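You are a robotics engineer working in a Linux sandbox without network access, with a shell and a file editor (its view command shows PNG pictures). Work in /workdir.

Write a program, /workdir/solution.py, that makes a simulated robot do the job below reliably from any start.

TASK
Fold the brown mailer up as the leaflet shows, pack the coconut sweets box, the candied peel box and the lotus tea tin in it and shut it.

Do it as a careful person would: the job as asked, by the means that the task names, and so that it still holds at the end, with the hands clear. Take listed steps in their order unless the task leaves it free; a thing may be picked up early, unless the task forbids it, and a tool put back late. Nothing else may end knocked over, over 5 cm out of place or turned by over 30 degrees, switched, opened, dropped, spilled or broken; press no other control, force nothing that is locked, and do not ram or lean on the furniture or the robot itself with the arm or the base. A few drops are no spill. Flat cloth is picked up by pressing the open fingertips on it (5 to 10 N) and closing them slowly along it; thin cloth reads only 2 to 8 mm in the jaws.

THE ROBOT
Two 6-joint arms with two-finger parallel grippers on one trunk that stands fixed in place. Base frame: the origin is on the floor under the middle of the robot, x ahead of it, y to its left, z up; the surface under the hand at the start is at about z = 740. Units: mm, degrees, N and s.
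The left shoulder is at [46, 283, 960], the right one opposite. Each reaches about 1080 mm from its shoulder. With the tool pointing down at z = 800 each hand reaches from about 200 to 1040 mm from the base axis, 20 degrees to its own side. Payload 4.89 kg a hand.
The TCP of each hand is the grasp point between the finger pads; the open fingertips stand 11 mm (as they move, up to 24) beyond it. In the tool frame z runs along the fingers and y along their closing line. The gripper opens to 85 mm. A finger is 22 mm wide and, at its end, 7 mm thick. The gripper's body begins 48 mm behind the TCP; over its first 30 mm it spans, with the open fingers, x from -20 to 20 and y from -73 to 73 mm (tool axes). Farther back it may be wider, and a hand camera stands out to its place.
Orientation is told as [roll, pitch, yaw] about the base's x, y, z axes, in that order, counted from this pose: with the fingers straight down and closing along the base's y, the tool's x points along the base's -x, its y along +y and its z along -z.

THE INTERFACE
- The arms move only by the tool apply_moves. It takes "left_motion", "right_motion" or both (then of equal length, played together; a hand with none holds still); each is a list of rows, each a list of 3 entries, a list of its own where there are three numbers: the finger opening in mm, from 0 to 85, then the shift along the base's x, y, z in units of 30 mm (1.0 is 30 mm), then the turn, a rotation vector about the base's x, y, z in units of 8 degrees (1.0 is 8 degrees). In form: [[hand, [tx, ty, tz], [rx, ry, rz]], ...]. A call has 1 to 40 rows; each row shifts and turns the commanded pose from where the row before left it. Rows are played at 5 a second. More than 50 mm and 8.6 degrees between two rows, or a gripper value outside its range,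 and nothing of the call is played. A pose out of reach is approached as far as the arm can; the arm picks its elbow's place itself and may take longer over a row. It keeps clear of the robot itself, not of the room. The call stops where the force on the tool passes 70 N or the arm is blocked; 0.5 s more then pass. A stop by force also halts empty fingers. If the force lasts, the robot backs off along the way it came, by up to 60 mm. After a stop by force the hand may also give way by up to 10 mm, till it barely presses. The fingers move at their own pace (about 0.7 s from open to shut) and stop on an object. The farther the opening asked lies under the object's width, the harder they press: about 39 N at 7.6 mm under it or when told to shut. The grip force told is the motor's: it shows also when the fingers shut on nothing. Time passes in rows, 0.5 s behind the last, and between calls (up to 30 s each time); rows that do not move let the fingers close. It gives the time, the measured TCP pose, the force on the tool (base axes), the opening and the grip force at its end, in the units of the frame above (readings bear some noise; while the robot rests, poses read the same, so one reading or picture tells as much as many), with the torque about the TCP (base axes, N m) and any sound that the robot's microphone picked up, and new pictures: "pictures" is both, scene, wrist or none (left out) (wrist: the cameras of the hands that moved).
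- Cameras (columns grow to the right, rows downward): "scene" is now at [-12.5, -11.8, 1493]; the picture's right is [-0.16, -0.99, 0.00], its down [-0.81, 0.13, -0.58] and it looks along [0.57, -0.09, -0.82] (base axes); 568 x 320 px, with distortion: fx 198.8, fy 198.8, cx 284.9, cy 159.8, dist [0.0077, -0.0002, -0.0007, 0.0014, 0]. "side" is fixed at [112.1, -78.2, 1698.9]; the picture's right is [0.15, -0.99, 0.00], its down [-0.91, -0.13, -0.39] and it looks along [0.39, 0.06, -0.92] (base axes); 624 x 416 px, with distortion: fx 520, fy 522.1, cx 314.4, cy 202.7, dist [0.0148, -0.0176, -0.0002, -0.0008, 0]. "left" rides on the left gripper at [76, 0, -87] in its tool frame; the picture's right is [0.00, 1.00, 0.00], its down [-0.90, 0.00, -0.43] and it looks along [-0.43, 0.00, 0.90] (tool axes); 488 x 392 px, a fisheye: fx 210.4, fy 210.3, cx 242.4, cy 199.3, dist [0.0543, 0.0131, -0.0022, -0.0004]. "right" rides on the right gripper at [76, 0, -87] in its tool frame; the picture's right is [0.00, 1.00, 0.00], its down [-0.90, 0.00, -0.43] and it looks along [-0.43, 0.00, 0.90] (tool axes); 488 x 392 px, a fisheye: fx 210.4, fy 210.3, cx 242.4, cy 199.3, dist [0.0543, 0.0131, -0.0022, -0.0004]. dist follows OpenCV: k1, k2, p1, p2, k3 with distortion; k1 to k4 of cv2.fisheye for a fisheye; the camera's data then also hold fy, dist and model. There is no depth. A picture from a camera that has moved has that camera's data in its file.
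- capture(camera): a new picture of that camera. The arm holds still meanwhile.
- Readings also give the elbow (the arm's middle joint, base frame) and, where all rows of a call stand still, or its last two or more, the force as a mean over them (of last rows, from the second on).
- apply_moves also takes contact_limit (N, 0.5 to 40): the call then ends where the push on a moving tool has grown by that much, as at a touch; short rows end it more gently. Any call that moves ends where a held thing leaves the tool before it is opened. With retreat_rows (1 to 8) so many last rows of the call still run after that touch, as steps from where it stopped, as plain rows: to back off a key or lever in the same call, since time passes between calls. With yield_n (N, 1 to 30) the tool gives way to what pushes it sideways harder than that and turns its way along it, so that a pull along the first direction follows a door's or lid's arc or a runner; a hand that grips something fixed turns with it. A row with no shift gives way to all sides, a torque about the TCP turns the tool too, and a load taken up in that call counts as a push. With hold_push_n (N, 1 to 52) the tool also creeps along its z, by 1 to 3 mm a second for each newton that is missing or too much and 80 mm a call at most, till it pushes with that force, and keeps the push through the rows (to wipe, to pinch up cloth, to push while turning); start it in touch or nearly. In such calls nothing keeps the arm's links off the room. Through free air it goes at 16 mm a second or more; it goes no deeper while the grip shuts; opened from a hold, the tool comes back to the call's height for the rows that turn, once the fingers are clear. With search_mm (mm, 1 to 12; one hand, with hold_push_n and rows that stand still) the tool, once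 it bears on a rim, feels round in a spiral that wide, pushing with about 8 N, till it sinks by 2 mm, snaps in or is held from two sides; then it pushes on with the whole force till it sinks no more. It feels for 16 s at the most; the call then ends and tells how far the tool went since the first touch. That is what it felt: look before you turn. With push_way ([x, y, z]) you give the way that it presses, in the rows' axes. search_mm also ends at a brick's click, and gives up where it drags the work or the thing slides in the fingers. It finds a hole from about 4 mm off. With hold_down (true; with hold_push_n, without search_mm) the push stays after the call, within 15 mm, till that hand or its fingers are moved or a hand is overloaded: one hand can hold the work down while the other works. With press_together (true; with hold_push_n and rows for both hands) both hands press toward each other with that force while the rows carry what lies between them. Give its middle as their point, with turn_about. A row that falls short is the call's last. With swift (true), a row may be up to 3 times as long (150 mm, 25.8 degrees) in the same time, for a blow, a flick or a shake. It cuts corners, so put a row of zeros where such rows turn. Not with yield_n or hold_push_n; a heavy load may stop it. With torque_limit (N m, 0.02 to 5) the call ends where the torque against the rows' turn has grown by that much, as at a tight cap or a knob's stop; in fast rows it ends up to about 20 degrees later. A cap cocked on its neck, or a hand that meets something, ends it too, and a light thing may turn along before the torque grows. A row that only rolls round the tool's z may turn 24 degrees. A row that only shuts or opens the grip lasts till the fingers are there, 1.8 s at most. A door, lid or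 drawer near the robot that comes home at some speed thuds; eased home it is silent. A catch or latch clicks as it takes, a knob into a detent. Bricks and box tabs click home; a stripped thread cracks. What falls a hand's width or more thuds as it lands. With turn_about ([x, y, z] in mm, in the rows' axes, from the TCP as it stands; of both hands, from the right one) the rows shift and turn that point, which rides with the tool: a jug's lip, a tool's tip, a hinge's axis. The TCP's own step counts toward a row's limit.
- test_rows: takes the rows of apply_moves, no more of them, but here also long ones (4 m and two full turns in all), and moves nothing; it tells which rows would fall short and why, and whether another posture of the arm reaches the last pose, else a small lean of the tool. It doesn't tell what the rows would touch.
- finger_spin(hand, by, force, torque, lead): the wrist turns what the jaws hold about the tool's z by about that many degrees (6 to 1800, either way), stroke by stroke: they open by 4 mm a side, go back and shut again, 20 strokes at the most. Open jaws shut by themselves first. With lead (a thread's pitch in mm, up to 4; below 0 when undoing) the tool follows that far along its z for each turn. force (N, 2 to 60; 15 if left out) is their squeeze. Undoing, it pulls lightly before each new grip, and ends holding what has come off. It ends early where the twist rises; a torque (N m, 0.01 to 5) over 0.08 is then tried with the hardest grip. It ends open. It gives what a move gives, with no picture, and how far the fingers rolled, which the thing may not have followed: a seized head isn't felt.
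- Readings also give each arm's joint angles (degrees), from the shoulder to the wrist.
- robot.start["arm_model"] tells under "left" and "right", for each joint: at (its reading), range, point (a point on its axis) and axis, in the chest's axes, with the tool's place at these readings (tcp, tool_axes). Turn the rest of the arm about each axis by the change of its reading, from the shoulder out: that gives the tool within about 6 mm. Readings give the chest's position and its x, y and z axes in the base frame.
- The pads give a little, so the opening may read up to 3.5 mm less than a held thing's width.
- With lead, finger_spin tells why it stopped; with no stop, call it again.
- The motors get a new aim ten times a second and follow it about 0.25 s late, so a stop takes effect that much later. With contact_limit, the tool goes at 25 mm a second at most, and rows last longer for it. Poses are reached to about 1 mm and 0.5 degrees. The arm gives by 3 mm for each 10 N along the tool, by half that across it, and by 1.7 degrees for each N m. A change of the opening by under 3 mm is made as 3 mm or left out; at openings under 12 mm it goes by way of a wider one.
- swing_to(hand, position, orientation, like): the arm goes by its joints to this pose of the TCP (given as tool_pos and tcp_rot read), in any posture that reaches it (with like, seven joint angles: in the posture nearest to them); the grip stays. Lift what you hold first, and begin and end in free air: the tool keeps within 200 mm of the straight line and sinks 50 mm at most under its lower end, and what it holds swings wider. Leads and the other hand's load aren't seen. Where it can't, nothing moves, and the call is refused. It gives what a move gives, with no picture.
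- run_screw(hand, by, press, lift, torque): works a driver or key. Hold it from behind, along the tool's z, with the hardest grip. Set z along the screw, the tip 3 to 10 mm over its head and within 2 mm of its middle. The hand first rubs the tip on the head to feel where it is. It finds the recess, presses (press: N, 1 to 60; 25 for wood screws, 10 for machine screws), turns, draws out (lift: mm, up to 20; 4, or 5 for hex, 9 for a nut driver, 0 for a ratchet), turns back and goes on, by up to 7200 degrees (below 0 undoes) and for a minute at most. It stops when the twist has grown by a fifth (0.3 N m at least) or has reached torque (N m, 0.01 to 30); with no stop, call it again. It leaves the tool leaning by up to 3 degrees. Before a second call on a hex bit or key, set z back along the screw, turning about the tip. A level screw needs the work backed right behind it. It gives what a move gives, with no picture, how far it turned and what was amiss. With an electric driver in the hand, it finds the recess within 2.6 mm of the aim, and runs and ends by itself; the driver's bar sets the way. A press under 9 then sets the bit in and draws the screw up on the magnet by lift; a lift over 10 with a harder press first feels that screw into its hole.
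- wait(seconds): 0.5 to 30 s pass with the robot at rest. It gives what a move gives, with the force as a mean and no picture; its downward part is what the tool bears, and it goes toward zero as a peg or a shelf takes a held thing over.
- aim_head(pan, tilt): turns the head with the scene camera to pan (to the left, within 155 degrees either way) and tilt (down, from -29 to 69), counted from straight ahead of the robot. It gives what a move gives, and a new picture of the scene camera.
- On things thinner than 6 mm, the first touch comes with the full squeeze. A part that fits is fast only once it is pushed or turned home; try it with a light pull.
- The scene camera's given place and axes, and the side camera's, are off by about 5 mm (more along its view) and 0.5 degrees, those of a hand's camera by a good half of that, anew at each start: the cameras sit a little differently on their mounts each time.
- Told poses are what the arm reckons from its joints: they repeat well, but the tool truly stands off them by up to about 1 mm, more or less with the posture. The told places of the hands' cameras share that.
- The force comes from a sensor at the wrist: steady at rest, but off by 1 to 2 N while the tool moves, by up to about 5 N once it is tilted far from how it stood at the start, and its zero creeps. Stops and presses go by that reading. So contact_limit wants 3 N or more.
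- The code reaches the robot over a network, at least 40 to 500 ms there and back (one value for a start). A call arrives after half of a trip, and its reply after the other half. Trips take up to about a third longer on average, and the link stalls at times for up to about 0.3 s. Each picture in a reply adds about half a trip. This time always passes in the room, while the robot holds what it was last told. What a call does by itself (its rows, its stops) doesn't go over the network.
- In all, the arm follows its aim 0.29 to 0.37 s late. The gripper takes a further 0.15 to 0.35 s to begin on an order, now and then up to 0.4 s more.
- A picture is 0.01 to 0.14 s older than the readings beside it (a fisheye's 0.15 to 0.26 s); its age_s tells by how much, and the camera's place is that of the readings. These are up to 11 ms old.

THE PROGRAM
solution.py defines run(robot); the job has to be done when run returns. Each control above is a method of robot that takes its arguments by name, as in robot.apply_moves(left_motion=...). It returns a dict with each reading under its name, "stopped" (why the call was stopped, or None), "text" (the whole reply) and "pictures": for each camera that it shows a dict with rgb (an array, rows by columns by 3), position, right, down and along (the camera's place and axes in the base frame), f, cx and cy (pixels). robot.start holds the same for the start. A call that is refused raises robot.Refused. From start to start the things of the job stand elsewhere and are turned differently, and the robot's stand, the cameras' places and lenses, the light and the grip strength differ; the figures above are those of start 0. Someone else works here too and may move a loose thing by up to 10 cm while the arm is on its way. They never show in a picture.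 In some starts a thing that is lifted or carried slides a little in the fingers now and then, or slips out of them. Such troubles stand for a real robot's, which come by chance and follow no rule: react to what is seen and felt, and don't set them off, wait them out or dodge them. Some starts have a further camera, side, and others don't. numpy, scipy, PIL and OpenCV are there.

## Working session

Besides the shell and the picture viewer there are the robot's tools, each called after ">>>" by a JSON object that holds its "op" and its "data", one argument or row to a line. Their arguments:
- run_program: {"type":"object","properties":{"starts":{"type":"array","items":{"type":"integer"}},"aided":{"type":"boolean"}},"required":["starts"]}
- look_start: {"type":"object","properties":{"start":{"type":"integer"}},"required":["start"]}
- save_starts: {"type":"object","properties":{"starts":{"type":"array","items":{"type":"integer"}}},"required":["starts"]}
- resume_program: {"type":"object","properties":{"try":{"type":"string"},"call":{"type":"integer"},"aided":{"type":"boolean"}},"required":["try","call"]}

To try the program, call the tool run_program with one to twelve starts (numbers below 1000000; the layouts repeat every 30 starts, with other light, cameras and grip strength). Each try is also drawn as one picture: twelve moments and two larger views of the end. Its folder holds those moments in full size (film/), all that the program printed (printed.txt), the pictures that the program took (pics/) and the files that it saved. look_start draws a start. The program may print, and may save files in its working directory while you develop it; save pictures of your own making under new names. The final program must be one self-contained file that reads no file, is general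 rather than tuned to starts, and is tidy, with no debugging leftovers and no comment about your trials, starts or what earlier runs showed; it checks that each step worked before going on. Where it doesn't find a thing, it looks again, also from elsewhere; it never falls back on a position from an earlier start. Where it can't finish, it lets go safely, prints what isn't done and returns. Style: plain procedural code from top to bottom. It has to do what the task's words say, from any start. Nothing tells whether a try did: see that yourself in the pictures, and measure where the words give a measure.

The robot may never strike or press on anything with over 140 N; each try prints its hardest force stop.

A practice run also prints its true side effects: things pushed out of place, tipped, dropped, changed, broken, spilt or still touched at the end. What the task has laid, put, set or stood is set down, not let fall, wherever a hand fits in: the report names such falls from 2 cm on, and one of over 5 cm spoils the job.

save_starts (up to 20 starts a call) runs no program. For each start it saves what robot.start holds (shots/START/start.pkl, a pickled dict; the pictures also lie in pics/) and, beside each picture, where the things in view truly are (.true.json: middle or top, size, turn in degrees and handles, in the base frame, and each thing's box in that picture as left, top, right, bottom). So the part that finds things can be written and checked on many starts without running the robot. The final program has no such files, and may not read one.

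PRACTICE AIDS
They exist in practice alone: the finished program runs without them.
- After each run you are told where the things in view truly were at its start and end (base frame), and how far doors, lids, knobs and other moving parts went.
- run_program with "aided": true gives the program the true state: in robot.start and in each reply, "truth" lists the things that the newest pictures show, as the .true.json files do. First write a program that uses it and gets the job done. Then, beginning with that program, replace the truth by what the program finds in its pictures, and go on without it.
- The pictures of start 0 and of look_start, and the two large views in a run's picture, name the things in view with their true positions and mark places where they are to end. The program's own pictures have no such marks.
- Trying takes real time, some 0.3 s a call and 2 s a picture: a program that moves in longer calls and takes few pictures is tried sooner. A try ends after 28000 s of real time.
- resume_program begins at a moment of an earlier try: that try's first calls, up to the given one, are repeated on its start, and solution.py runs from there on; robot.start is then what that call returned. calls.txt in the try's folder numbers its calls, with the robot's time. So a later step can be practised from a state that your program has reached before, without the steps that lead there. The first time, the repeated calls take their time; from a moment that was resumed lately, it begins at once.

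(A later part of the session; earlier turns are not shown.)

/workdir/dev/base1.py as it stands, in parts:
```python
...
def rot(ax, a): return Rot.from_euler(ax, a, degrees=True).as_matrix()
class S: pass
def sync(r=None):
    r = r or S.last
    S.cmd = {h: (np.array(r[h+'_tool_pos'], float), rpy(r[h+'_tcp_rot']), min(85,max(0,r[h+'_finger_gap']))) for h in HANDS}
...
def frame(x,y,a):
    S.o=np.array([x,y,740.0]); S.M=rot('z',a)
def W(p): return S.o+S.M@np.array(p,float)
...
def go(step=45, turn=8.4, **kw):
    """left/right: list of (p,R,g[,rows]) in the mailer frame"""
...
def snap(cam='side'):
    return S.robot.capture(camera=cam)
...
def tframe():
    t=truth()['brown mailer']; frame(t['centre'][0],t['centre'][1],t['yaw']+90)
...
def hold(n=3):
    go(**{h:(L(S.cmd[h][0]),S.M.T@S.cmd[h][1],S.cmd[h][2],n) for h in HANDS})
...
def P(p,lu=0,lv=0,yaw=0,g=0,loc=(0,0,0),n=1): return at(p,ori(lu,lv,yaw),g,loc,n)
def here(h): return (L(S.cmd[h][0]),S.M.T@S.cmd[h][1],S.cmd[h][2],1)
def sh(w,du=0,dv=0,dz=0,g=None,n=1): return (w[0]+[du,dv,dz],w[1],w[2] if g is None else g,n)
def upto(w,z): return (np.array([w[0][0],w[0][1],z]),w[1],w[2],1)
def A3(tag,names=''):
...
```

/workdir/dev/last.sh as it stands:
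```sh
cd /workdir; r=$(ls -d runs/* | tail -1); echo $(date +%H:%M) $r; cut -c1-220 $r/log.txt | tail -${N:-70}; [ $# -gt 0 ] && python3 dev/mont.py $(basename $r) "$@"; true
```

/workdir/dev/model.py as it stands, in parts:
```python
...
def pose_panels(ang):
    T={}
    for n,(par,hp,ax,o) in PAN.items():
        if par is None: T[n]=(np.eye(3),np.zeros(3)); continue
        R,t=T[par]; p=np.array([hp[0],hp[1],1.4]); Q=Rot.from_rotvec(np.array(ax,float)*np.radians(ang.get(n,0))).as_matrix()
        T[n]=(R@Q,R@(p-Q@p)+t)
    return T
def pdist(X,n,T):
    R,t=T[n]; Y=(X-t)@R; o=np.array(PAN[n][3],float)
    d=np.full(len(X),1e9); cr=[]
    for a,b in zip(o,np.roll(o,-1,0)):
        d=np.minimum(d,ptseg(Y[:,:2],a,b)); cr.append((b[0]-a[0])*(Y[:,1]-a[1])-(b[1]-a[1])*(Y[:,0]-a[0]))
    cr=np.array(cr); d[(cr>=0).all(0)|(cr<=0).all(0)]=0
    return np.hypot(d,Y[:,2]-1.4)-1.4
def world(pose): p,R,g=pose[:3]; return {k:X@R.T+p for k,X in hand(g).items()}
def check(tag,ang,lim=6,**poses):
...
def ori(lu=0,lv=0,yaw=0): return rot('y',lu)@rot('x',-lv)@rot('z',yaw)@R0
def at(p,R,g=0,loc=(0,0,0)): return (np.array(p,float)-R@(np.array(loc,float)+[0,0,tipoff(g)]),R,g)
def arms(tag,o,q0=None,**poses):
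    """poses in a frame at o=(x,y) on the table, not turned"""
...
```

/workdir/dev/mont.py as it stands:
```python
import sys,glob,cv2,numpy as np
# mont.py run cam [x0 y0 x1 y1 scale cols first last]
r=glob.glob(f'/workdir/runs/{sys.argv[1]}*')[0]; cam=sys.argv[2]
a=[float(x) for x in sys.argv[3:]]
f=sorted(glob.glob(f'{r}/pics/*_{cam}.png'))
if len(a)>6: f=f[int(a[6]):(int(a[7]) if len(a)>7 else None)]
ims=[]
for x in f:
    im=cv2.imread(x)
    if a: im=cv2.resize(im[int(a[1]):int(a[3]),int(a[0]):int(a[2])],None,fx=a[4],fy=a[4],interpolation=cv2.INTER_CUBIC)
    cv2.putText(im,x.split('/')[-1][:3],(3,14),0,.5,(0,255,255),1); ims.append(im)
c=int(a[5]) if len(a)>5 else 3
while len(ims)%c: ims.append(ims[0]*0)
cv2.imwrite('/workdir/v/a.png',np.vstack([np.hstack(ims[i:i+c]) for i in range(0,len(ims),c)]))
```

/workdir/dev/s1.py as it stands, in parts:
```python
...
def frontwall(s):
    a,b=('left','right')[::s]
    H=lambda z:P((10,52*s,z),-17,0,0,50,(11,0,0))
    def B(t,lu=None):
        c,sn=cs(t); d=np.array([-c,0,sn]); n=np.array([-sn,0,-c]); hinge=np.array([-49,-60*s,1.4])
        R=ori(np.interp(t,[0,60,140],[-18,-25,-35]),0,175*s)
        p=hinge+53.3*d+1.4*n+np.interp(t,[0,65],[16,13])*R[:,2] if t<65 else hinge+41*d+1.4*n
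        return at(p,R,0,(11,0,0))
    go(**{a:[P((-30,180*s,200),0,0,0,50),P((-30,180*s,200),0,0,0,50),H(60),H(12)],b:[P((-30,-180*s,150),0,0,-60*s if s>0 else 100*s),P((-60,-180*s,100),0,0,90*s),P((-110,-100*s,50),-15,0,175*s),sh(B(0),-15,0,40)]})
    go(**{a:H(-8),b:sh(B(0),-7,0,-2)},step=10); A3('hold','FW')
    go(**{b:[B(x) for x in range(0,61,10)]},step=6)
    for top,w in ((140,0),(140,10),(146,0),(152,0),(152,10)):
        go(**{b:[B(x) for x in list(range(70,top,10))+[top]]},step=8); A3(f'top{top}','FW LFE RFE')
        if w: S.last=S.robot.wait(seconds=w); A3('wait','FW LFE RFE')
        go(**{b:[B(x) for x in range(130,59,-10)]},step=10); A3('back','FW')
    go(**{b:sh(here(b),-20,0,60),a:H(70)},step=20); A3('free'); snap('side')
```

>>> {"op": "run_program", "data": {
  "starts": [0],
  "aided": true
}}

```text
start 0: the program ran to its end; ended at 121 s after 48 calls; force stops 0; side effects: none; picture: runs/020_start0/film.png
truly, at the start (base frame, mm): brown mailer middle [441.0, -40.0, 741.0], turned -87.0 degrees; coconut sweets box middle [439.0, 266.0, 751.0], turned -151.0 degrees; brown mailer inside top [445.0, -40.0, 743.0], turned -87.0 degrees; candied peel box middle [508.0, -287.0, 750.0], turned 49.0 degrees; lotus tea tin middle [658.0, -246.0, 752.0], turned 50.0 degrees; filter housing middle [601.0, -378.0, 807.0], turned -90.0 degrees; filter housing middle [496.0, -378.0, 807.0], turned -90.0 degrees; filter housing middle [391.0, -378.0, 807.0], turned -90.0 degrees; yellow end piece middle [571.0, -458.0, 747.0], turned -90.0 degrees; yellow end piece middle [481.0, -458.0, 747.0], turned -90.0 degrees; brown mailer left lid wing middle [585.0, 68.0, 741.0], turned to 0.0 degrees (shut 90.0, open 0.0); brown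 mailer left back ear middle [509.0, 74.0, 741.0], turned to 0.0 degrees (shut 90.0, open 0.0); yellow end piece middle [391.0, -458.0, 747.0], turned -90.0 degrees; leaflet middle [785.0, 15.0, 873.0], turned -90.0 degrees; brown mailer left inner wall middle [432.0, 139.0, 741.0], turned to -0.0 degrees (shut 90.0, open 0.0); brown mailer right inner wall middle [449.0, -219.0, 741.0], turned to 0.0 degrees (shut 90.0, open 0.0)
truly, at the end (base frame, mm): brown mailer middle [364.0, -19.0, 741.0], turned -90.0 degrees; coconut sweets box middle [439.0, 266.0, 751.0], turned -151.0 degrees; brown mailer inside top [368.0, -19.0, 743.0], turned -90.0 degrees; candied peel box middle [508.0, -287.0, 750.0], turned 49.0 degrees; lotus tea tin middle [658.0, -246.0, 752.0], turned 50.0 degrees; brown mailer right lid wing middle [432.0, -121.0, 841.0], turned to 0.0 degrees (shut 90.0, open 0.0); brown mailer lid middle [432.0, -20.0, 840.0], turned to 1.3 degrees (shut 90.0, open 0.0); brown mailer back wall middle [419.0, -20.0, 768.0], turned to 78.5 degrees (shut 90.0, open 0.0); brown mailer right back ear middle [418.0, -131.0, 766.0], turned to -1.1 degrees (shut 90.0, open 0.0); brown mailer front wall middle [313.0, -19.0, 768.0], turned to 86.0 degrees (shut 90.0, open 0.0); brown mailer right front ear middle [309.0, -130.0, 766.0], turned to -9.6 degrees (shut 90.0, open 0.0); brown mailer right outer wall middle [364.0, -139.0, 742.0], turned to 0.1 degrees (shut 90.0, open 0.0); brown mailer tuck flap middle [444.0, -20.0, 909.0], turned to 1.4 degrees (shut 90.0, open 0.0); brown mailer left front ear middle [310.0, 92.0, 766.0], turned to -9.6 degrees (shut 90.0, open 0.0); brown mailer right wall top middle [364.0, -169.0, 742.0], turned to 0.5 degrees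 (shut 90.0, open 0.0); brown mailer right inner wall middle [363.0, -198.0, 742.0], turned to -0.0 degrees (shut 90.0, open 0.0)
truly, parts that move: brown mailer left lid wing turns from 90 (shut) to 0 (open) degrees: 0 at the start, -1.4 to 0 on the way, -1.4 at the end; brown mailer left back ear turns from 90 (shut) to 0 (open) degrees: 0 at the start, -5.1 to 0 on the way, -1.2 at the end; brown mailer left inner wall turns from 90 (shut) to 0 (open) degrees: -0 at the start, -0 to 1 on the way, 0.7 at the end; brown mailer right inner wall turns from 90 (shut) to 0 (open) degrees: 0 at the start, 0 to 0 on the way, -0 at the end; brown mailer right outer wall turns from 90 (shut) to 0 (open) degrees: -0 at the start, -0 to 0.1 on the way, 0.1 at the end; brown mailer left outer wall turns from 90 (shut) to 0 (open) degrees: -0 at the start, -0 to 2 on the way, 0.1 at the end; brown mailer right wall top turns from 90 (shut) to 0 (open) degrees: -0 at the start, -0 to 0.5 on the way, 0.5 at the end; brown mailer left wall top turns from 90 (shut) to 0 (open) degrees: -0 at the start, -0.7 to 0.4 on the way, -0.7 at the end
```

```bash
cd /workdir; sh dev/last.sh side 130 60 560 400 1 3 1
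```

```text
12:05 runs/020_start0
[slid] t=12 lF[1,-1,-1] rF[0,0,0]  M[10,-4,2] a0 tilt0
[slid] t=17 lF[0,0,0] rF[1,0,0]  M[3,-1,2] a0 tilt0
[slid] t=22 lF[0,0,0] rF[0,0,0]  M[1,0,2] a0 tilt0
[-51.          25.          11.18155724] [-49.61648613  25.          14.11896966]
[seesaw] t=26 lF[2,0,2] rF[-1,0,0] FW=-2 M[-2,0,17] a0 tilt13
[under] t=28 lF[2,0,2] rF[-2,-1,0] FW=-2 M[-2,0,18] a0 tilt13
[hold] t=30 lF[3,1,11] rF[-2,-1,-1] FW=0 BW=8 L=6 RLW=0 M[-1,0,1] a1 tilt0
[top] t=34 lF[1,0,10] rF[0,0,0] BW=81 L=9 TF=2 RLW=0 M[-4,0,1] a1 tilt0
[back] t=37 lF[1,0,9] rF[-1,0,0] BW=37 L=1 TF=2 RLW=0 M[-4,-1,1] a1 tilt0
[flap] t=40 lF[-2,0,21] rF[-2,-1,0] BW=36 L=1 TF=2 RLW=0 M[-5,0,2] a1 tilt0
[up60] t=42 lF[-2,0,21] rF[-1,0,0] BW=54 L=3 TF=2 RLW=0 M[-5,0,4] a1 tilt1
[up75] t=43 lF[-2,0,20] rF[-1,1,-1] BW=67 L=5 TF=2 RLW=0 M[-5,0,5] a1 tilt2
[up90] t=45 lF[-2,0,21] rF[0,0,0] BW=82 L=7 TF=2 RLW=0 M[-5,0,5] a0 tilt2
[up120] t=47 lF[-2,0,21] rF[0,-1,1] BW=115 L=7 TF=2 RLW=0 M[-5,0,7] a0 tilt3
[top] t=49 lF[-1,-1,20] rF[1,0,1] L=14 TF=2 RLW=0 M[-5,0,2] a0 tilt0
[top] t=55 lF[-2,0,20] rF[0,0,2] L=13 TF=2 RLW=0 M[-5,0,2] a0 tilt0
[back] t=59 lF[-2,-1,20] rF[-2,-1,0] BW=79 L=1 TF=2 RLW=0 M[-5,0,2] a0 tilt0
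STOP stopped in row 3 (left hand): the held thing left the tool; 
[free] t=61 lF[0,-1,0] rF[-1,0,0] BW=79 L=1 LBE=-1 LFE=1 LIW=1 LLW=-1 LOW=0 LWT=-1 RBE=-1 RLW=0 TF=2 M[-5,0,2] a0 tilt0
[hold] t=69 lF[1,0,0] rF[-3,0,27] FW=0 M[0,0,1] a0 tilt0
[top140] t=75 lF[-2,1,5] rF[-1,0,26] FW=135 LFE=-1 RFE=-1 M[1,1,1] a0 tilt0
[back] t=77 lF[2,1,0] rF[-1,-1,27] FW=68 M[1,1,1] a0 tilt0
[top140] t=80 lF[-2,1,4] rF[0,-1,26] FW=136 LFE=-2 RFE=-2 M[1,1,1] a0 tilt0
[wait] t=90 lF[-2,2,4] rF[0,-1,26] FW=136 LFE=-3 RFE=-3 M[1,1,1] a0 tilt0
[back] t=92 lF[1,0,0] rF[-1,-1,27] FW=81 M[1,1,1] a0 tilt0
[top146] t=95 lF[-6,2,7] rF[0,-1,26] FW=140 LFE=-9 RFE=-9 M[1,1,1] a0 tilt0
[back] t=98 lF[1,0,0] rF[0,-1,26] FW=82 M[1,1,1] a0 tilt0
[top152] t=100 lF[-7,3,9] rF[0,-1,26] FW=143 LFE=-17 RFE=-17 M[1,1,1] a0 tilt0
[back] t=103 lF[2,1,0] rF[0,-1,26] FW=83 M[1,1,1] a0 tilt0
[top152] t=106 lF[-7,1,9] rF[0,-1,26] FW=143 LFE=-18 RFE=-18 M[1,1,1] a0 tilt0
[wait] t=116 lF[-5,1,8] rF[1,-1,26] FW=144 LFE=-23 RFE=-23 M[2,1,1] a0 tilt0
[back] t=119 lF[1,1,0] rF[1,0,26] FW=86 M[2,1,1] a0 tilt0
STOP stopped in row 4 (right hand): the held thing left the tool;
[free] t=121 lF[2,1,-1] rF[0,0,0] BW=78 FW=86 L=1 LFE=-10 RBE=-1 RFE=-10 RIW=-0 RLW=0 ROW=0 RWT=0 TF=1 M[1,1,1] a0 tilt0
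```

```bash
cd /workdir/dev
cat > t5.py <<'E'
from model import *
def cs(a): return np.cos(np.radians(a)),np.sin(np.radians(a))
A=at((-49,-65,18),ori(0,-10,90),3)
for e,name in((-1,'LFE'),(1,'LBE')):
  for a in (0,20,45,70,90,110,130,150,160):
    c,s=cs(a); d=np.array([-e*s,c,0]); n=np.array([e*c,s,0])
    ang={'FW':90,'BW':79,name:a}
    if e>0: ang['LFE']=88
    T=pose_panels(ang)
    R=ori(np.interp(a,[90,140],[0,-20]) if e>0 else 0,np.interp(a,[90,150],[38,25]) if e>0 else 20,-90)
    for off in np.arange(45,-20,-1.):
        p=np.array([49*e+(3 if e>0 else 0),89.5,16 if e<0 else 14])+np.interp(a,[0,90,150],[28,32,35])*d+off*n
        B=at(p,R,0); X=np.vstack(list(world(B).values()))
        if pdist(X,name,T).min()<0.3: break
    check(f'{name}{a} off {off} p {p.round()}',ang,left=B,right=A)
    if a in(0,160):
      for o in((425,-100),(425,100),(575,0)): arms(f'   {o}',o,left=B,right=A)
E
python3 t5.py | sed 's/r.pad+\/FW=0 r.pad-\/FW=0//; s/r.fol.\/FW=[0-9]//g'
```

```text
LFE0 off 25.0 p [-74. 118.  16.] l.fol+/LFE=0 r.pad+/FW=0 r.pad+/RFE=6 r.pad-/FW=0 r.pad-/RFE=6 r.fol+/RFE=5 r.fol-/RFE=5 r.spring+/FW=5 r.spring+/RFE=6 r.spring-/FW=5 r.spring-/RFE=6
   (425, -100) l[29, 22, 136, 168, 73, -60] r[13, 13, 143, 158, 80, -77] arms=184(w3,w3)
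   (425, 100) l[-5, 8, 154, 160, 70, -95] r[37, 26, 121, 154, 82, -52] arms=184(w3,w3)
   (575, 0) l[10, 25, 126, 155, 70, -80] r[20, 30, 114, 147, 81, -70] arms=184(w3,w3)
LFE20 off 22.0 p [-60. 124.  16.] l.fol+/LFE=0 r.pad+/FW=0 r.pad+/RFE=6 r.pad-/FW=0 r.pad-/RFE=6 r.fol+/RFE=5 r.fol-/RFE=5 r.spring+/FW=5 r.spring+/RFE=6 r.spring-/FW=5 r.spring-/RFE=6
LFE45 off 16.0 p [-39. 122.  16.] l.pad+/LFE=2 l.fol+/LFE=-0 r.pad+/FW=0 r.pad+/RFE=6 r.pad-/FW=0 r.pad-/RFE=6 r.fol+/RFE=5 r.fol-/RFE=5 r.spring+/FW=5 r.spring+/RFE=6 r.spring-/FW=5 r.spring-/RFE=6
LFE70 off 13.0 p [-24. 112.  16.] l.pad+/LFE=-1 l.pad-/LFE=2 r.pad+/FW=0 r.pad+/RFE=6 r.pad-/FW=0 r.pad-/RFE=6 r.fol+/RFE=5 r.fol-/RFE=5 r.spring+/FW=5 r.spring+/RFE=6 r.spring-/FW=5 r.spring-/RFE=6
LFE90 off 12.0 p [-17. 102.  16.] l.pad+/LFE=0 l.pad-/LFE=0 r.pad+/FW=0 r.pad+/RFE=6 r.pad-/FW=0 r.pad-/RFE=6 r.fol+/RFE=5 r.fol-/RFE=5 r.spring+/FW=5 r.spring+/RFE=6 r.spring-/FW=5 r.spring-/RFE=6
LFE110 off 13.0 p [-14.  90.  16.] l.pad+/LFE=2 l.pad-/LFE=-1 r.pad+/FW=0 r.pad+/RFE=6 r.pad-/FW=0 r.pad-/RFE=6 r.fol+/RFE=5 r.fol-/RFE=5 r.spring+/FW=5 r.spring+/RFE=6 r.spring-/FW=5 r.spring-/RFE=6
LFE130 off 17.0 p [-12.  81.  16.] l.pad-/LFE=3 l.fol-/LFE=-0 r.pad+/FW=0 r.pad+/RFE=6 r.pad-/FW=0 r.pad-/RFE=6 r.fol+/RFE=5 r.fol-/RFE=5 r.spring+/FW=5 r.spring+/RFE=6 r.spring-/FW=5 r.spring-/RFE=6
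LFE150 off 23.0 p [-12.  71.  16.] l.fol-/FW=6 l.fol-/LFE=0 r.pad+/FW=0 r.pad+/RFE=6 r.pad-/FW=0 r.pad-/RFE=6 r.fol+/RFE=5 r.fol-/RFE=5 r.spring+/FW=5 r.spring+/RFE=6 r.spring-/FW=5 r.spring-/RFE=6
LFE160 off 24.0 p [-14.  65.  16.] l.fol-/FW=2 l.fol-/LFE=0 l.link-/FW=4 l.link-/LFE=5 r.pad+/FW=0 r.pad+/RFE=6 r.pad-/FW=0 r.pad-/RFE=6 r.fol+/RFE=5 r.fol-/RFE=5 r.spring+/FW=5 r.spring+/RFE=6 r.spring-/FW=5 r.spring-/RFE=6
   (425, -100) l[31, 29, 123, 162, 73, -58] r[13, 13, 143, 158, 80, -77] arms=133(w3,w3)
   (425, 100) l[5, 16, 142, 160, 70, -85] r[37, 26, 121, 154, 82, -52] arms=133(w3,w3)
   (575, 0) l[14, 32, 113, 150, 71, -75] r[20, 30, 114, 147, 81, -70] arms=133(w3,w3)
LBE0 off 28.0 p [ 80. 118.  14.] l.fol-/LBE=-0 r.pad+/FW=0 r.pad+/RFE=6 r.pad-/FW=0 r.pad-/RFE=6 r.fol+/RFE=5 r.fol-/RFE=5 r.spring+/FW=5 r.spring+/RFE=6 r.spring-/FW=5 r.spring-/RFE=6
   (425, -100) l[13, 35, 123, 168, 53, -74] r[13, 13, 143, 158, 80, -77] arms=254(w3,w3)
   (425, 100) l[-12, 25, 133, 149, 53, -106] r[37, 26, 121, 154, 82, -52] arms=254(w3,w3)
   (575, 0) l[0, 40, 105, 146, 52, -89] r[20, 30, 114, 147, 81, -70] arms=254(w3,w3)
LBE20 off 22.0 p [ 63. 124.  14.] l.fol-/LBE=-0 r.pad+/FW=0 r.pad+/RFE=6 r.pad-/FW=0 r.pad-/RFE=6 r.fol+/RFE=5 r.fol-/RFE=5 r.spring+/FW=5 r.spring+/RFE=6 r.spring-/FW=5 r.spring-/RFE=6
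LBE45 off 13.0 p [ 40. 120.  14.] l.pad+/LBE=5 l.pad+/LOW=4 l.pad-/LBE=-0 l.pad-/LOW=4 l.fol-/LBE=0 r.pad+/FW=0 r.pad+/RFE=6 r.pad-/FW=0 r.pad-/RFE=6 r.fol+/RFE=5 r.fol-/RFE=5 r.spring+/FW=5 r.spring+/RFE=6 r.spring-/FW=5 r.spring-/RFE=6
LBE70 off 12.0 p [ 27. 111.  14.] l.pad+/LBE=2 l.pad+/LOW=4 l.pad-/LBE=-0 l.pad-/LOW=4 r.pad+/FW=0 r.pad+/RFE=6 r.pad-/FW=0 r.pad-/RFE=6 r.fol+/RFE=5 r.fol-/RFE=5 r.spring+/FW=5 r.spring+/RFE=6 r.spring-/FW=5 r.spring-/RFE=6
LBE90 off 10.0 p [ 20. 100.  14.] l.pad+/LBE=-0 l.pad+/LOW=4 l.pad-/LBE=-0 l.pad-/LOW=4 r.pad+/FW=0 r.pad+/RFE=6 r.pad-/FW=0 r.pad-/RFE=6 r.fol+/RFE=5 r.fol-/RFE=5 r.spring+/FW=5 r.spring+/RFE=6 r.spring-/FW=5 r.spring-/RFE=6
LBE110 off 12.0 p [17. 89. 14.] l.pad+/LBE=-0 l.pad+/LOW=5 l.pad-/LBE=2 l.pad-/LOW=4 l.fol-/LFE=-0 l.link+/LLW=-1 r.pad+/FW=0 r.pad+/RFE=6 r.pad-/FW=0 r.pad-/RFE=6 r.fol+/RFE=5 r.fol-/RFE=5 r.spring+/FW=5 r.spring+/RFE=6 r.spring-/FW=5 r.spring-/RFE=6
LBE130 off 12.0 p [18. 77. 14.] l.pad+/LBE=-0 l.pad-/B=4 l.pad-/LBE=4 l.fol-/LFE=-1 l.link-/LFE=-0 r.pad+/FW=0 r.pad+/RFE=6 r.pad-/FW=0 r.pad-/RFE=6 r.fol+/RFE=5 r.fol-/RFE=5 r.spring+/FW=5 r.spring+/RFE=6 r.spring-/FW=5 r.spring-/RFE=6
LBE150 off 11.0 p [25. 65. 14.] l.pad+/LBE=0 l.pad-/B=4 l.pad-/LBE=6 l.fol+/LBE=2 l.fol-/LFE=-1 l.link-/FW=5 l.link-/LFE=-1 r.pad+/FW=0 r.pad+/RFE=6 r.pad-/FW=0 r.pad-/RFE=6 r.fol+/RFE=5 r.fol-/RFE=5 r.spring+/FW=5 r.spring+/RFE=6 r.spring-/FW=5 r.spring-/RFE=6
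LBE160 off 9.0 p [32. 60. 14.] l.pad+/LBE=-0 l.pad-/B=4 l.pad-/LBE=6 l.fol+/LBE=-0 l.fol-/LFE=-1 l.link+/LLW=2 l.link-/LFE=-1 r.pad+/FW=0 r.pad+/RFE=6 r.pad-/FW=0 r.pad-/RFE=6 r.fol+/RFE=5 r.fol-/RFE=5 r.spring+/FW=5 r.spring+/RFE=6 r.spring-/FW=5 r.spring-/RFE=6
   (425, -100) l[31, 35, 127, 193, 78, -60] forez=147 w1z=147 w2z=140 r[13, 13, 143, 158, 80, -77] arms=141(w3,w3)
   (425, 100) l[3, 28, 148, 197, 66, -87] w2z=155 r[37, 26, 121, 154, 82, -52] arms=141(w3,w3)
   (575, 0) l[13, 38, 118, 181, 70, -77] forez=154 w1z=154 w2z=148 r[20, 30, 114, 147, 81, -70] arms=141(w3,w3)
```

```bash
cd /workdir/dev; cat > t5.py <<'E'
from model import *
import model
def cs(a): return np.cos(np.radians(a)),np.sin(np.radians(a))
for e,name in((1,'LBE'),(-1,'LFE')):
  for a in (0,20,45,70,90,110,130,150,160):
    c,s=cs(a); d=np.array([-e*s,c,0]); n=np.array([e*c,s,0])
    ang={'FW':90,'BW':79,name:a}
    if e<0: ang['LBE']=90
    T=pose_panels(ang)
    R=ori(np.interp(a,[45,110],[0,-20]),np.interp(a,[90,150],[38,25]),-90) if e>0 else ori(0,np.interp(a,[90,150],[30,15]),0)
    for off in np.arange(45,-20,-1.):
        p=np.array([49*e+(3 if e>0 else 0),89.5,16])+np.interp(a,[0,90,150],[28,32 if e>0 else 27,34])*d+off*n
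        B=at(p,R,0); X=np.vstack(list(world(B).values()))
        if pdist(X,name,T).min()<0.3: break
    check(f'{name}{a} off {off} p {p.round()}',ang,left=B)
E
python3 t5.py
```

```text
LBE0 off 27.0 p [ 79. 118.  16.] l.fol-/LBE=-0
LBE20 off 22.0 p [ 63. 124.  16.] l.fol-/LBE=-0
LBE45 off 13.0 p [ 40. 120.  16.] l.pad+/LBE=5 l.pad-/LBE=-0 l.fol-/LBE=-0
LBE70 off 12.0 p [ 27. 111.  16.] l.pad+/LBE=2 l.pad-/LBE=-1 l.pad-/LOW=5
LBE90 off 10.0 p [ 20. 100.  16.] l.pad+/LBE=-0 l.pad-/LBE=-0 l.pad-/LOW=5
LBE110 off 11.0 p [18. 89. 16.] l.pad+/LBE=-0 l.pad-/LBE=2 l.pad-/LOW=5
LBE130 off 11.0 p [19. 77. 16.] l.pad+/LBE=-1 l.pad-/B=6 l.pad-/LBE=4 l.link-/LFE=4
LBE150 off 10.0 p [26. 65. 16.] l.pad+/LBE=-0 l.pad-/LBE=5 l.fol+/LBE=1 l.link-/LFE=4
LBE160 off 9.0 p [32. 61. 16.] l.pad+/LBE=-0 l.pad-/LBE=6 l.fol+/LBE=-0 l.link+/LLW=2
LFE0 off 12.0 p [-61. 118.  16.] l.pad+/LFE=-0 l.pad-/LFE=-0 l.fol+/LFE=0 l.fol-/LFE=-0
LFE20 off 14.0 p [-53. 120.  16.] l.pad+/LFE=2 l.pad-/LFE=0 l.fol-/LFE=1
LFE45 off 14.0 p [-39. 119.  16.] l.pad+/LFE=5 l.pad-/LFE=0 l.fol-/LFE=1
LFE70 off 11.0 p [-27. 109.  16.] l.pad+/LFE=6 l.pad-/LFE=-0 l.fol-/LFE=-0
LFE90 off 9.0 p [-22.  98.  16.] l.pad-/LFE=1 l.fol-/LFE=-0
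LFE110 off 13.0 p [-17.  92.  16.] l.pad-/LFE=1 l.fol-/LFE=-0
LFE130 off 16.0 p [-14.  81.  16.] l.pad-/LFE=2 l.fol-/LFE=-0
LFE150 off 16.0 p [-18.  68.  16.] l.pad+/LFE=5 l.pad-/LFE=1 l.fol-/LFE=-0 l.spring-/LFE=5
LFE160 off 14.0 p [-24.  62.  16.] l.pad+/LFE=2 l.pad-/LFE=-0 l.fol+/LFE=5 l.fol-/LFE=-0 l.spring+/FW=4 l.spring+/LFE=2 l.spring-/FW=5 l.spring-/LFE=5
```

```bash
cd /workdir; python3 - <<'E'
s=open('dev/s1.py').read()
a=s.index("    for top,w in ((140,0)")
s=s[:a]+'''    go(**{b:[B(x) for x in list(range(70,141,10))+[143]]},step=8); A3('top','FW LFE RFE')
    S.last=S.robot.wait(seconds=8)
    go(**{b:[B(x) for x in range(130,69,-10)]},step=10); A3('back','FW')
    go(**{b:sh(here(b),-20,0,60),a:H(70)},step=20); A3('free')
'''
open('dev/s1.py','w').write(s)
E
cat > dev/s2.py <<'E'
def park(h,z=200):
    s=1 if h=='left' else -1
    w=here(h); go(**{h:[upto(w,max(w[0][2],140)),P((-30,230*s,z),0,0,0,w[2])]})
def GW(s,z=19,g=0,du=0): return P((-49+du,-62*s,z),0,-22*s,90*s,g)[:2]+(g,1)
def grab(s):
    """the hand of the far side takes the front wall"""
    a='right' if s>0 else 'left'
    base=GW(s)
    go(**{a:[sh(base,-4,-25*s,70,g=34),sh(base,-4,0,0,g=34)]},step=30)
    go(**{a:[sh(base,-2,0,0,g=0),sh(base,0,0,0,g=0,n=2)]}); A3(f'grab {S.last[a+"_finger_gap"]}','FW')
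def letgo(s):
    a='right' if s>0 else 'left'
    base=GW(s)
    go(**{a:[sh(base,0,0,0,g=34),sh(base,-4,0,0,g=34),sh(base,-4,-25*s,70,g=34)]},step=30); A3('letgo')
def ears(s):
    b='left' if s>0 else 'right'
    N='L' if s>0 else 'R'
    def BE(a,u,v,z=16): return P((u,v*s,z),np.interp(a,[45,110],[0,-20]),np.interp(a,[90,150],[38,25])*s,-90*s)
    def FE(a,u,v,z=16): return P((u,v*s,z),0,np.interp(a,[90,150],[30,15])*s,0)
    back=[(0,79,118),(20,63,124),(45,40,120),(70,27,111),(90,20,100),(110,18,89),(130,19,77),(150,26,65),(160,32,61)]
    front=[(0,-61,118),(20,-53,120),(45,-39,119),(70,-27,109),(90,-22,98),(110,-17,92),(130,-14,81),(150,-18,68),(160,-24,62)]
    go(**{b:[BE(0,90,190,90),BE(0,90,170,30),BE(0,90,118)]},step=30); A3('at',f'{N}BE BW')
    for i in (2,4,6,7,8):
        go(**{b:[BE(*x) for x in back[(i-1 if i<7 else i):i+1]]},step=6); A3(f'be{back[i][0]}',f'{N}BE BW FW')
    snap('side'); S.last=S.robot.wait(seconds=6); A3('held',f'{N}BE BW')
    go(**{b:[BE(*x) for x in back[6:3:-1]]+[BE(80,15,125,25),BE(80,0,160,80)]},step=12); A3('free',f'{N}BE BW')
    go(**{b:[FE(0,-72,150,80),FE(0,-72,118)]},step=30)
    for i in (2,4,6,7,8):
        go(**{b:[FE(*x) for x in front[(i-1 if i<7 else i):i+1]]},step=6); A3(f'fe{front[i][0]}',f'{N}FE {N}BE FW')
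    S.last=S.robot.wait(seconds=6); A3('held',f'{N}FE')
    go(**{b:[FE(*x) for x in front[6:3:-1]]+[FE(80,-22,125,25),FE(80,-22,160,80)]},step=12); A3('free',f'{N}FE {N}BE BW'); snap('side')
def carry(s,x,y):
    a='right' if s>0 else 'left'
    frame(x,y,0); go(**{a:sh(GW(s),0,0,.5)},step=15); go(**{a:GW(s)}); A3('carried','FW BW')
E
cat dev/base1.py dev/s1.py dev/s2.py > solution.py; cat >> solution.py <<'E'
def main(robot):
    tframe()
    go(left=[sh(here('left'),-10,60,60),P((-30,230,200),0,0,-90)],right=sh(here('right'),-30,-30,30))
    grab(1); carry(1,425,-20); ears(1)
E
```

```text
(no output)
```

>>> {"op": "resume_program", "data": {
  "try": "020_start0",
  "call": 47,
  "aided": true
}}

```text
start 0: the program ran to its end; ended at 177 s after 23 calls; force stops 0; side effects: gift front is still touched; picture: runs/021_start0/film.png
truly, at the start (base frame, mm): brown mailer middle [441.0, -40.0, 741.0], turned -87.0 degrees; coconut sweets box middle [439.0, 266.0, 751.0], turned -151.0 degrees; brown mailer inside top [445.0, -40.0, 743.0], turned -87.0 degrees; candied peel box middle [508.0, -287.0, 750.0], turned 49.0 degrees; lotus tea tin middle [658.0, -246.0, 752.0], turned 50.0 degrees; filter housing middle [601.0, -378.0, 807.0], turned -90.0 degrees; filter housing middle [496.0, -378.0, 807.0], turned -90.0 degrees; filter housing middle [391.0, -378.0, 807.0], turned -90.0 degrees; yellow end piece middle [571.0, -458.0, 747.0], turned -90.0 degrees; yellow end piece middle [481.0, -458.0, 747.0], turned -90.0 degrees; brown mailer left lid wing middle [585.0, 68.0, 741.0], turned to 0.0 degrees (shut 90.0, open 0.0); brown mailer left back ear middle [509.0, 74.0, 741.0], turned to 0.0 degrees (shut 90.0, open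 0.0); yellow end piece middle [391.0, -458.0, 747.0], turned -90.0 degrees; leaflet middle [785.0, 15.0, 873.0], turned -90.0 degrees; brown mailer left inner wall middle [432.0, 139.0, 741.0], turned to -0.0 degrees (shut 90.0, open 0.0); brown mailer right inner wall middle [449.0, -219.0, 741.0], turned to 0.0 degrees (shut 90.0, open 0.0)
truly, at the end (base frame, mm): brown mailer middle [424.0, -20.0, 742.0], turned -90.0 degrees; coconut sweets box middle [439.0, 266.0, 751.0], turned -151.0 degrees; brown mailer inside top [428.0, -20.0, 743.0], turned -90.0 degrees; candied peel box middle [508.0, -287.0, 750.0], turned 49.0 degrees; lotus tea tin middle [658.0, -246.0, 752.0], turned 50.0 degrees; brown mailer right front ear middle [372.0, -131.0, 767.0], turned to -9.6 degrees (shut 90.0, open 0.0); brown mailer front wall middle [375.0, -20.0, 768.0], turned to 89.6 degrees (shut 90.0, open 0.0); brown mailer right outer wall middle [424.0, -140.0, 742.0], turned to 0.1 degrees (shut 90.0, open 0.0); brown mailer right wall top middle [424.0, -170.0, 742.0], turned to 0.4 degrees (shut 90.0, open 0.0); brown mailer left inner wall middle [424.0, 159.0, 742.0], turned to 0.6 degrees (shut 90.0, open 0.0); brown mailer left wall top middle [424.0, 130.0, 742.0], turned to -0.7 degrees (shut 90.0, open 0.0); brown mailer left front ear middle [396.0, 69.0, 767.0], turned to 92.2 degrees (shut 90.0, open 0.0); brown mailer left outer wall middle [424.0, 100.0, 742.0], turned to 0.1 degrees (shut 90.0, open 0.0); brown mailer right back ear middle [482.0, -131.0, 765.0], turned to -1.1 degrees (shut 90.0, open 0.0); brown mailer left back ear middle [461.0, 70.0, 772.0], turned to 91.3 degrees (shut 90.0, open 0.0); brown mailer left lid wing middle [506.0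, 81.0, 837.0], turned to -1.2 degrees (shut 90.0, open 0.0)
truly, parts that move: brown mailer left lid wing turns from 90 (shut) to 0 (open) degrees: 0 at the start, -1.4 to 0 on the way, -1.2 at the end; brown mailer left back ear turns from 90 (shut) to 0 (open) degrees: 0 at the start, -5.1 to 154.9 on the way, 91.3 at the end; brown mailer left inner wall turns from 90 (shut) to 0 (open) degrees: -0 at the start, -0 to 1 on the way, 0.6 at the end; brown mailer right inner wall turns from 90 (shut) to 0 (open) degrees: 0 at the start, 0 to 0 on the way, -0 at the end; brown mailer right outer wall turns from 90 (shut) to 0 (open) degrees: -0 at the start, -0 to 0.1 on the way, 0.1 at the end; brown mailer left outer wall turns from 90 (shut) to 0 (open) degrees: -0 at the start, -0 to 2 on the way, 0.1 at the end; brown mailer right wall top turns from 90 (shut) to 0 (open) degrees: -0 at the start, -0 to 0.5 on the way, 0.4 at the end; brown mailer left wall top turns from 90 (shut) to 0 (open) degrees: -0 at the start, -0.7 to 0.4 on the way, -0.7 at the end
```

```bash
cd /workdir; sh dev/last.sh side 130 60 560 400 1.4 2 -2
```

```text
12:14 runs/021_start0
[grab 2.8] t=129 lF[0,0,0] rF[-1,0,-1] FW=90 M[-1,1,2] a0 tilt0
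[carried] t=132 lF[0,-1,0] rF[-2,0,0] FW=90 BW=76 M[-1,0,2] a0 tilt0
[at] t=135 lF[0,0,1] rF[-1,0,0] LBE=-1 M[-1,0,2] a0 tilt0
[be45] t=138 lF[2,0,0] rF[-3,0,0] LBE=35 FW=90 M[-2,1,2] a1 tilt0
[be90] t=140 lF[1,1,0] rF[-2,-1,0] LBE=92 FW=90 M[-1,0,2] a0 tilt0
[be130] t=142 lF[1,1,0] rF[-2,0,0] LBE=129 BW=80 FW=90 M[-1,0,2] a0 tilt0
[be150] t=143 lF[1,1,-1] rF[-1,-1,0] LBE=147 BW=75 FW=90 M[-1,0,2] a0 tilt0
[be160] t=144 lF[0,0,0] rF[-1,-1,0] LBE=155 BW=73 FW=90 M[-1,0,2] a0 tilt0
[held] t=151 lF[0,1,0] rF[-1,0,1] LBE=155 BW=71 M[-1,0,2] a0 tilt0
[free] t=155 lF[0,0,0] rF[-1,0,0] LBE=91 M[-1,0,2] a0 tilt0
[fe45] t=161 lF[-2,0,0] rF[0,0,0] LFE=42 LBE=91 FW=90 M[0,-1,2] a-1 tilt0
[fe90] t=163 lF[-1,1,0] rF[-1,-1,0] LFE=91 LBE=91 FW=90 M[0,-1,2] a0 tilt0
[fe130] t=164 lF[0,1,0] rF[-2,-1,0] LFE=125 LBE=91 FW=90 M[-1,0,2] a0 tilt0
[fe150] t=166 lF[0,0,0] rF[-2,0,1] LFE=144 LBE=91 FW=90 M[-1,0,2] a0 tilt0
[fe160] t=167 lF[1,0,0] rF[-2,0,0] LFE=158 LBE=91 FW=90 M[-1,0,2] a0 tilt0
[held] t=173 lF[1,0,0] rF[-2,0,0] LFE=157 M[-1,0,2] a0 tilt0
[free] t=177 lF[0,-1,0] rF[-2,0,0] LFE=92 LBE=91 M[-1,0,2] a0 tilt0
```

View /workdir/v/a.png

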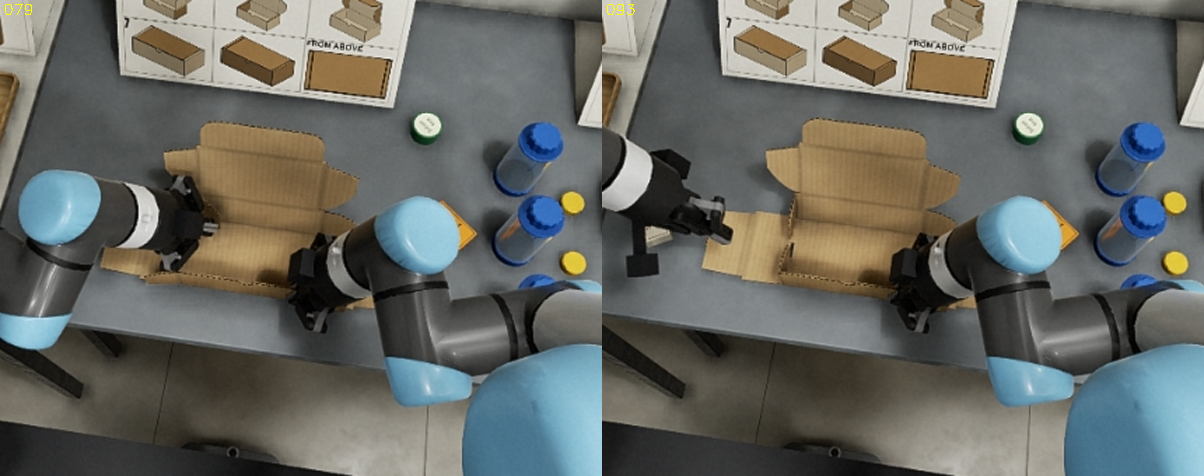

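```bash
cd /workdir; tail -2 runs/021_start0/calls.txt; cat > dev/s3.py <<'E'
def rolled(w,s,a):
    Q=rot('x',-a*s); o=np.array([0,93*s,1.4])
    return (o+Q@(w[0]-o),Q@w[1],w[2],1)
def precrease(s,hs,top=58):
    a='right' if hs>0 else 'left'; N='L' if s>0 else 'R'
    go(**{a:[rolled(GW(hs),s,x) for x in np.linspace(0,top,10)[1:]]},step=20); A3('roll',f'{N}OW {N}WT {N}IW BW'); snap('side')
    S.last=S.robot.wait(seconds=4)
    go(**{a:[rolled(GW(hs),s,x) for x in np.linspace(top,0,10)[1:]]},step=20); A3('unroll',f'{N}OW {N}WT {N}IW BW')
def sidewall(s):
    b='left' if s>0 else 'right'; N='L' if s>0 else 'R'; names=f'{N}OW {N}WT {N}IW BW {N}BE {N}FE'
    def F(v,z,g,lean,which,n=1):
        """inner edge of the outer (1) or the inner (-1) fingertip at v, z"""
        return P((2,v*s,z),-np.interp(lean,[0,20],[10,0]),lean*s,0,g,(0,which*s*g/2,0),n)
    def lift(t,deep=15):
        c,sn=cs(t); lean=np.interp(t,[30,90],[24,10]); lc,ls=cs(lean)
        return F(93+114.5*c+1.4*sn-deep*ls,1.4+114.5*sn-1.4*c-deep*lc,24,lean,1)
    def over(t,r=38):
        c,sn=cs(t)
        return F(91-r*sn+1.4*c-3*sn,55+r*c+1.4*sn,24,np.interp(t,[0,90],[10,0]),1)
    go(**{b:[sh(lift(25),0,25*s,60),sh(lift(25),0,25*s,-8)]},step=30); A3('at',names)
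    go(**{b:[sh(lift(25),0,0,-3)]+[lift(t) for t in range(30,61,10)]},step=8); A3('l60',names)
    go(**{b:[lift(t) for t in range(70,91,10)]},step=8); A3('l90',names); snap('side')
    for t in (30,60,90):
        go(**{b:[over(x) for x in (t-15,t)]},step=6); A3(f'over{t}',names)
    snap('side'); snap(b)
    S.last=S.robot.wait(seconds=3)
    go(**{b:[F(52,58,24,0,-1,4),F(52,58,46,0,-1,6)]}); A3('shift',names); snap(b)
    go(**{b:[F(52,40,46,0,-1,4)]}); A3('down',names)
    go(**{b:[F(54,26,44,0,-1,4)]}); A3('down',names); snap(b)
    for g in (36,28,21,15,10):
        go(**{b:F(96.5-g-(2 if g==10 else 0),26,g,0,-1,4)}); A3(f'g{g} {S.last[b+"_finger_gap"]} {S.last[b+"_grip_force"]}',names)
    snap(b)
    go(**{b:[P((2,89.5*s,26),-10,0,0,30,n=5),P((2,89.5*s,80),-10,0,0,30)]},step=20); A3('free',names); snap('side'); snap(b)
E
cat dev/base1.py dev/s1.py dev/s2.py dev/s3.py > solution.py; cat >> solution.py <<'E'
def main(robot):
    frame(425,-20,0); S.cmd['right']=(W(GW(1)[0]),GW(1)[1],0); sync(); S.cmd['right']=S.cmd['right'][:2]+(0,)
    go(left=[P((-30,330,230),0,0,0,24)])
    precrease(1,1); sidewall(1)
E
```

```text
69 177.0 s apply_moves
70 177.1 s capture
```

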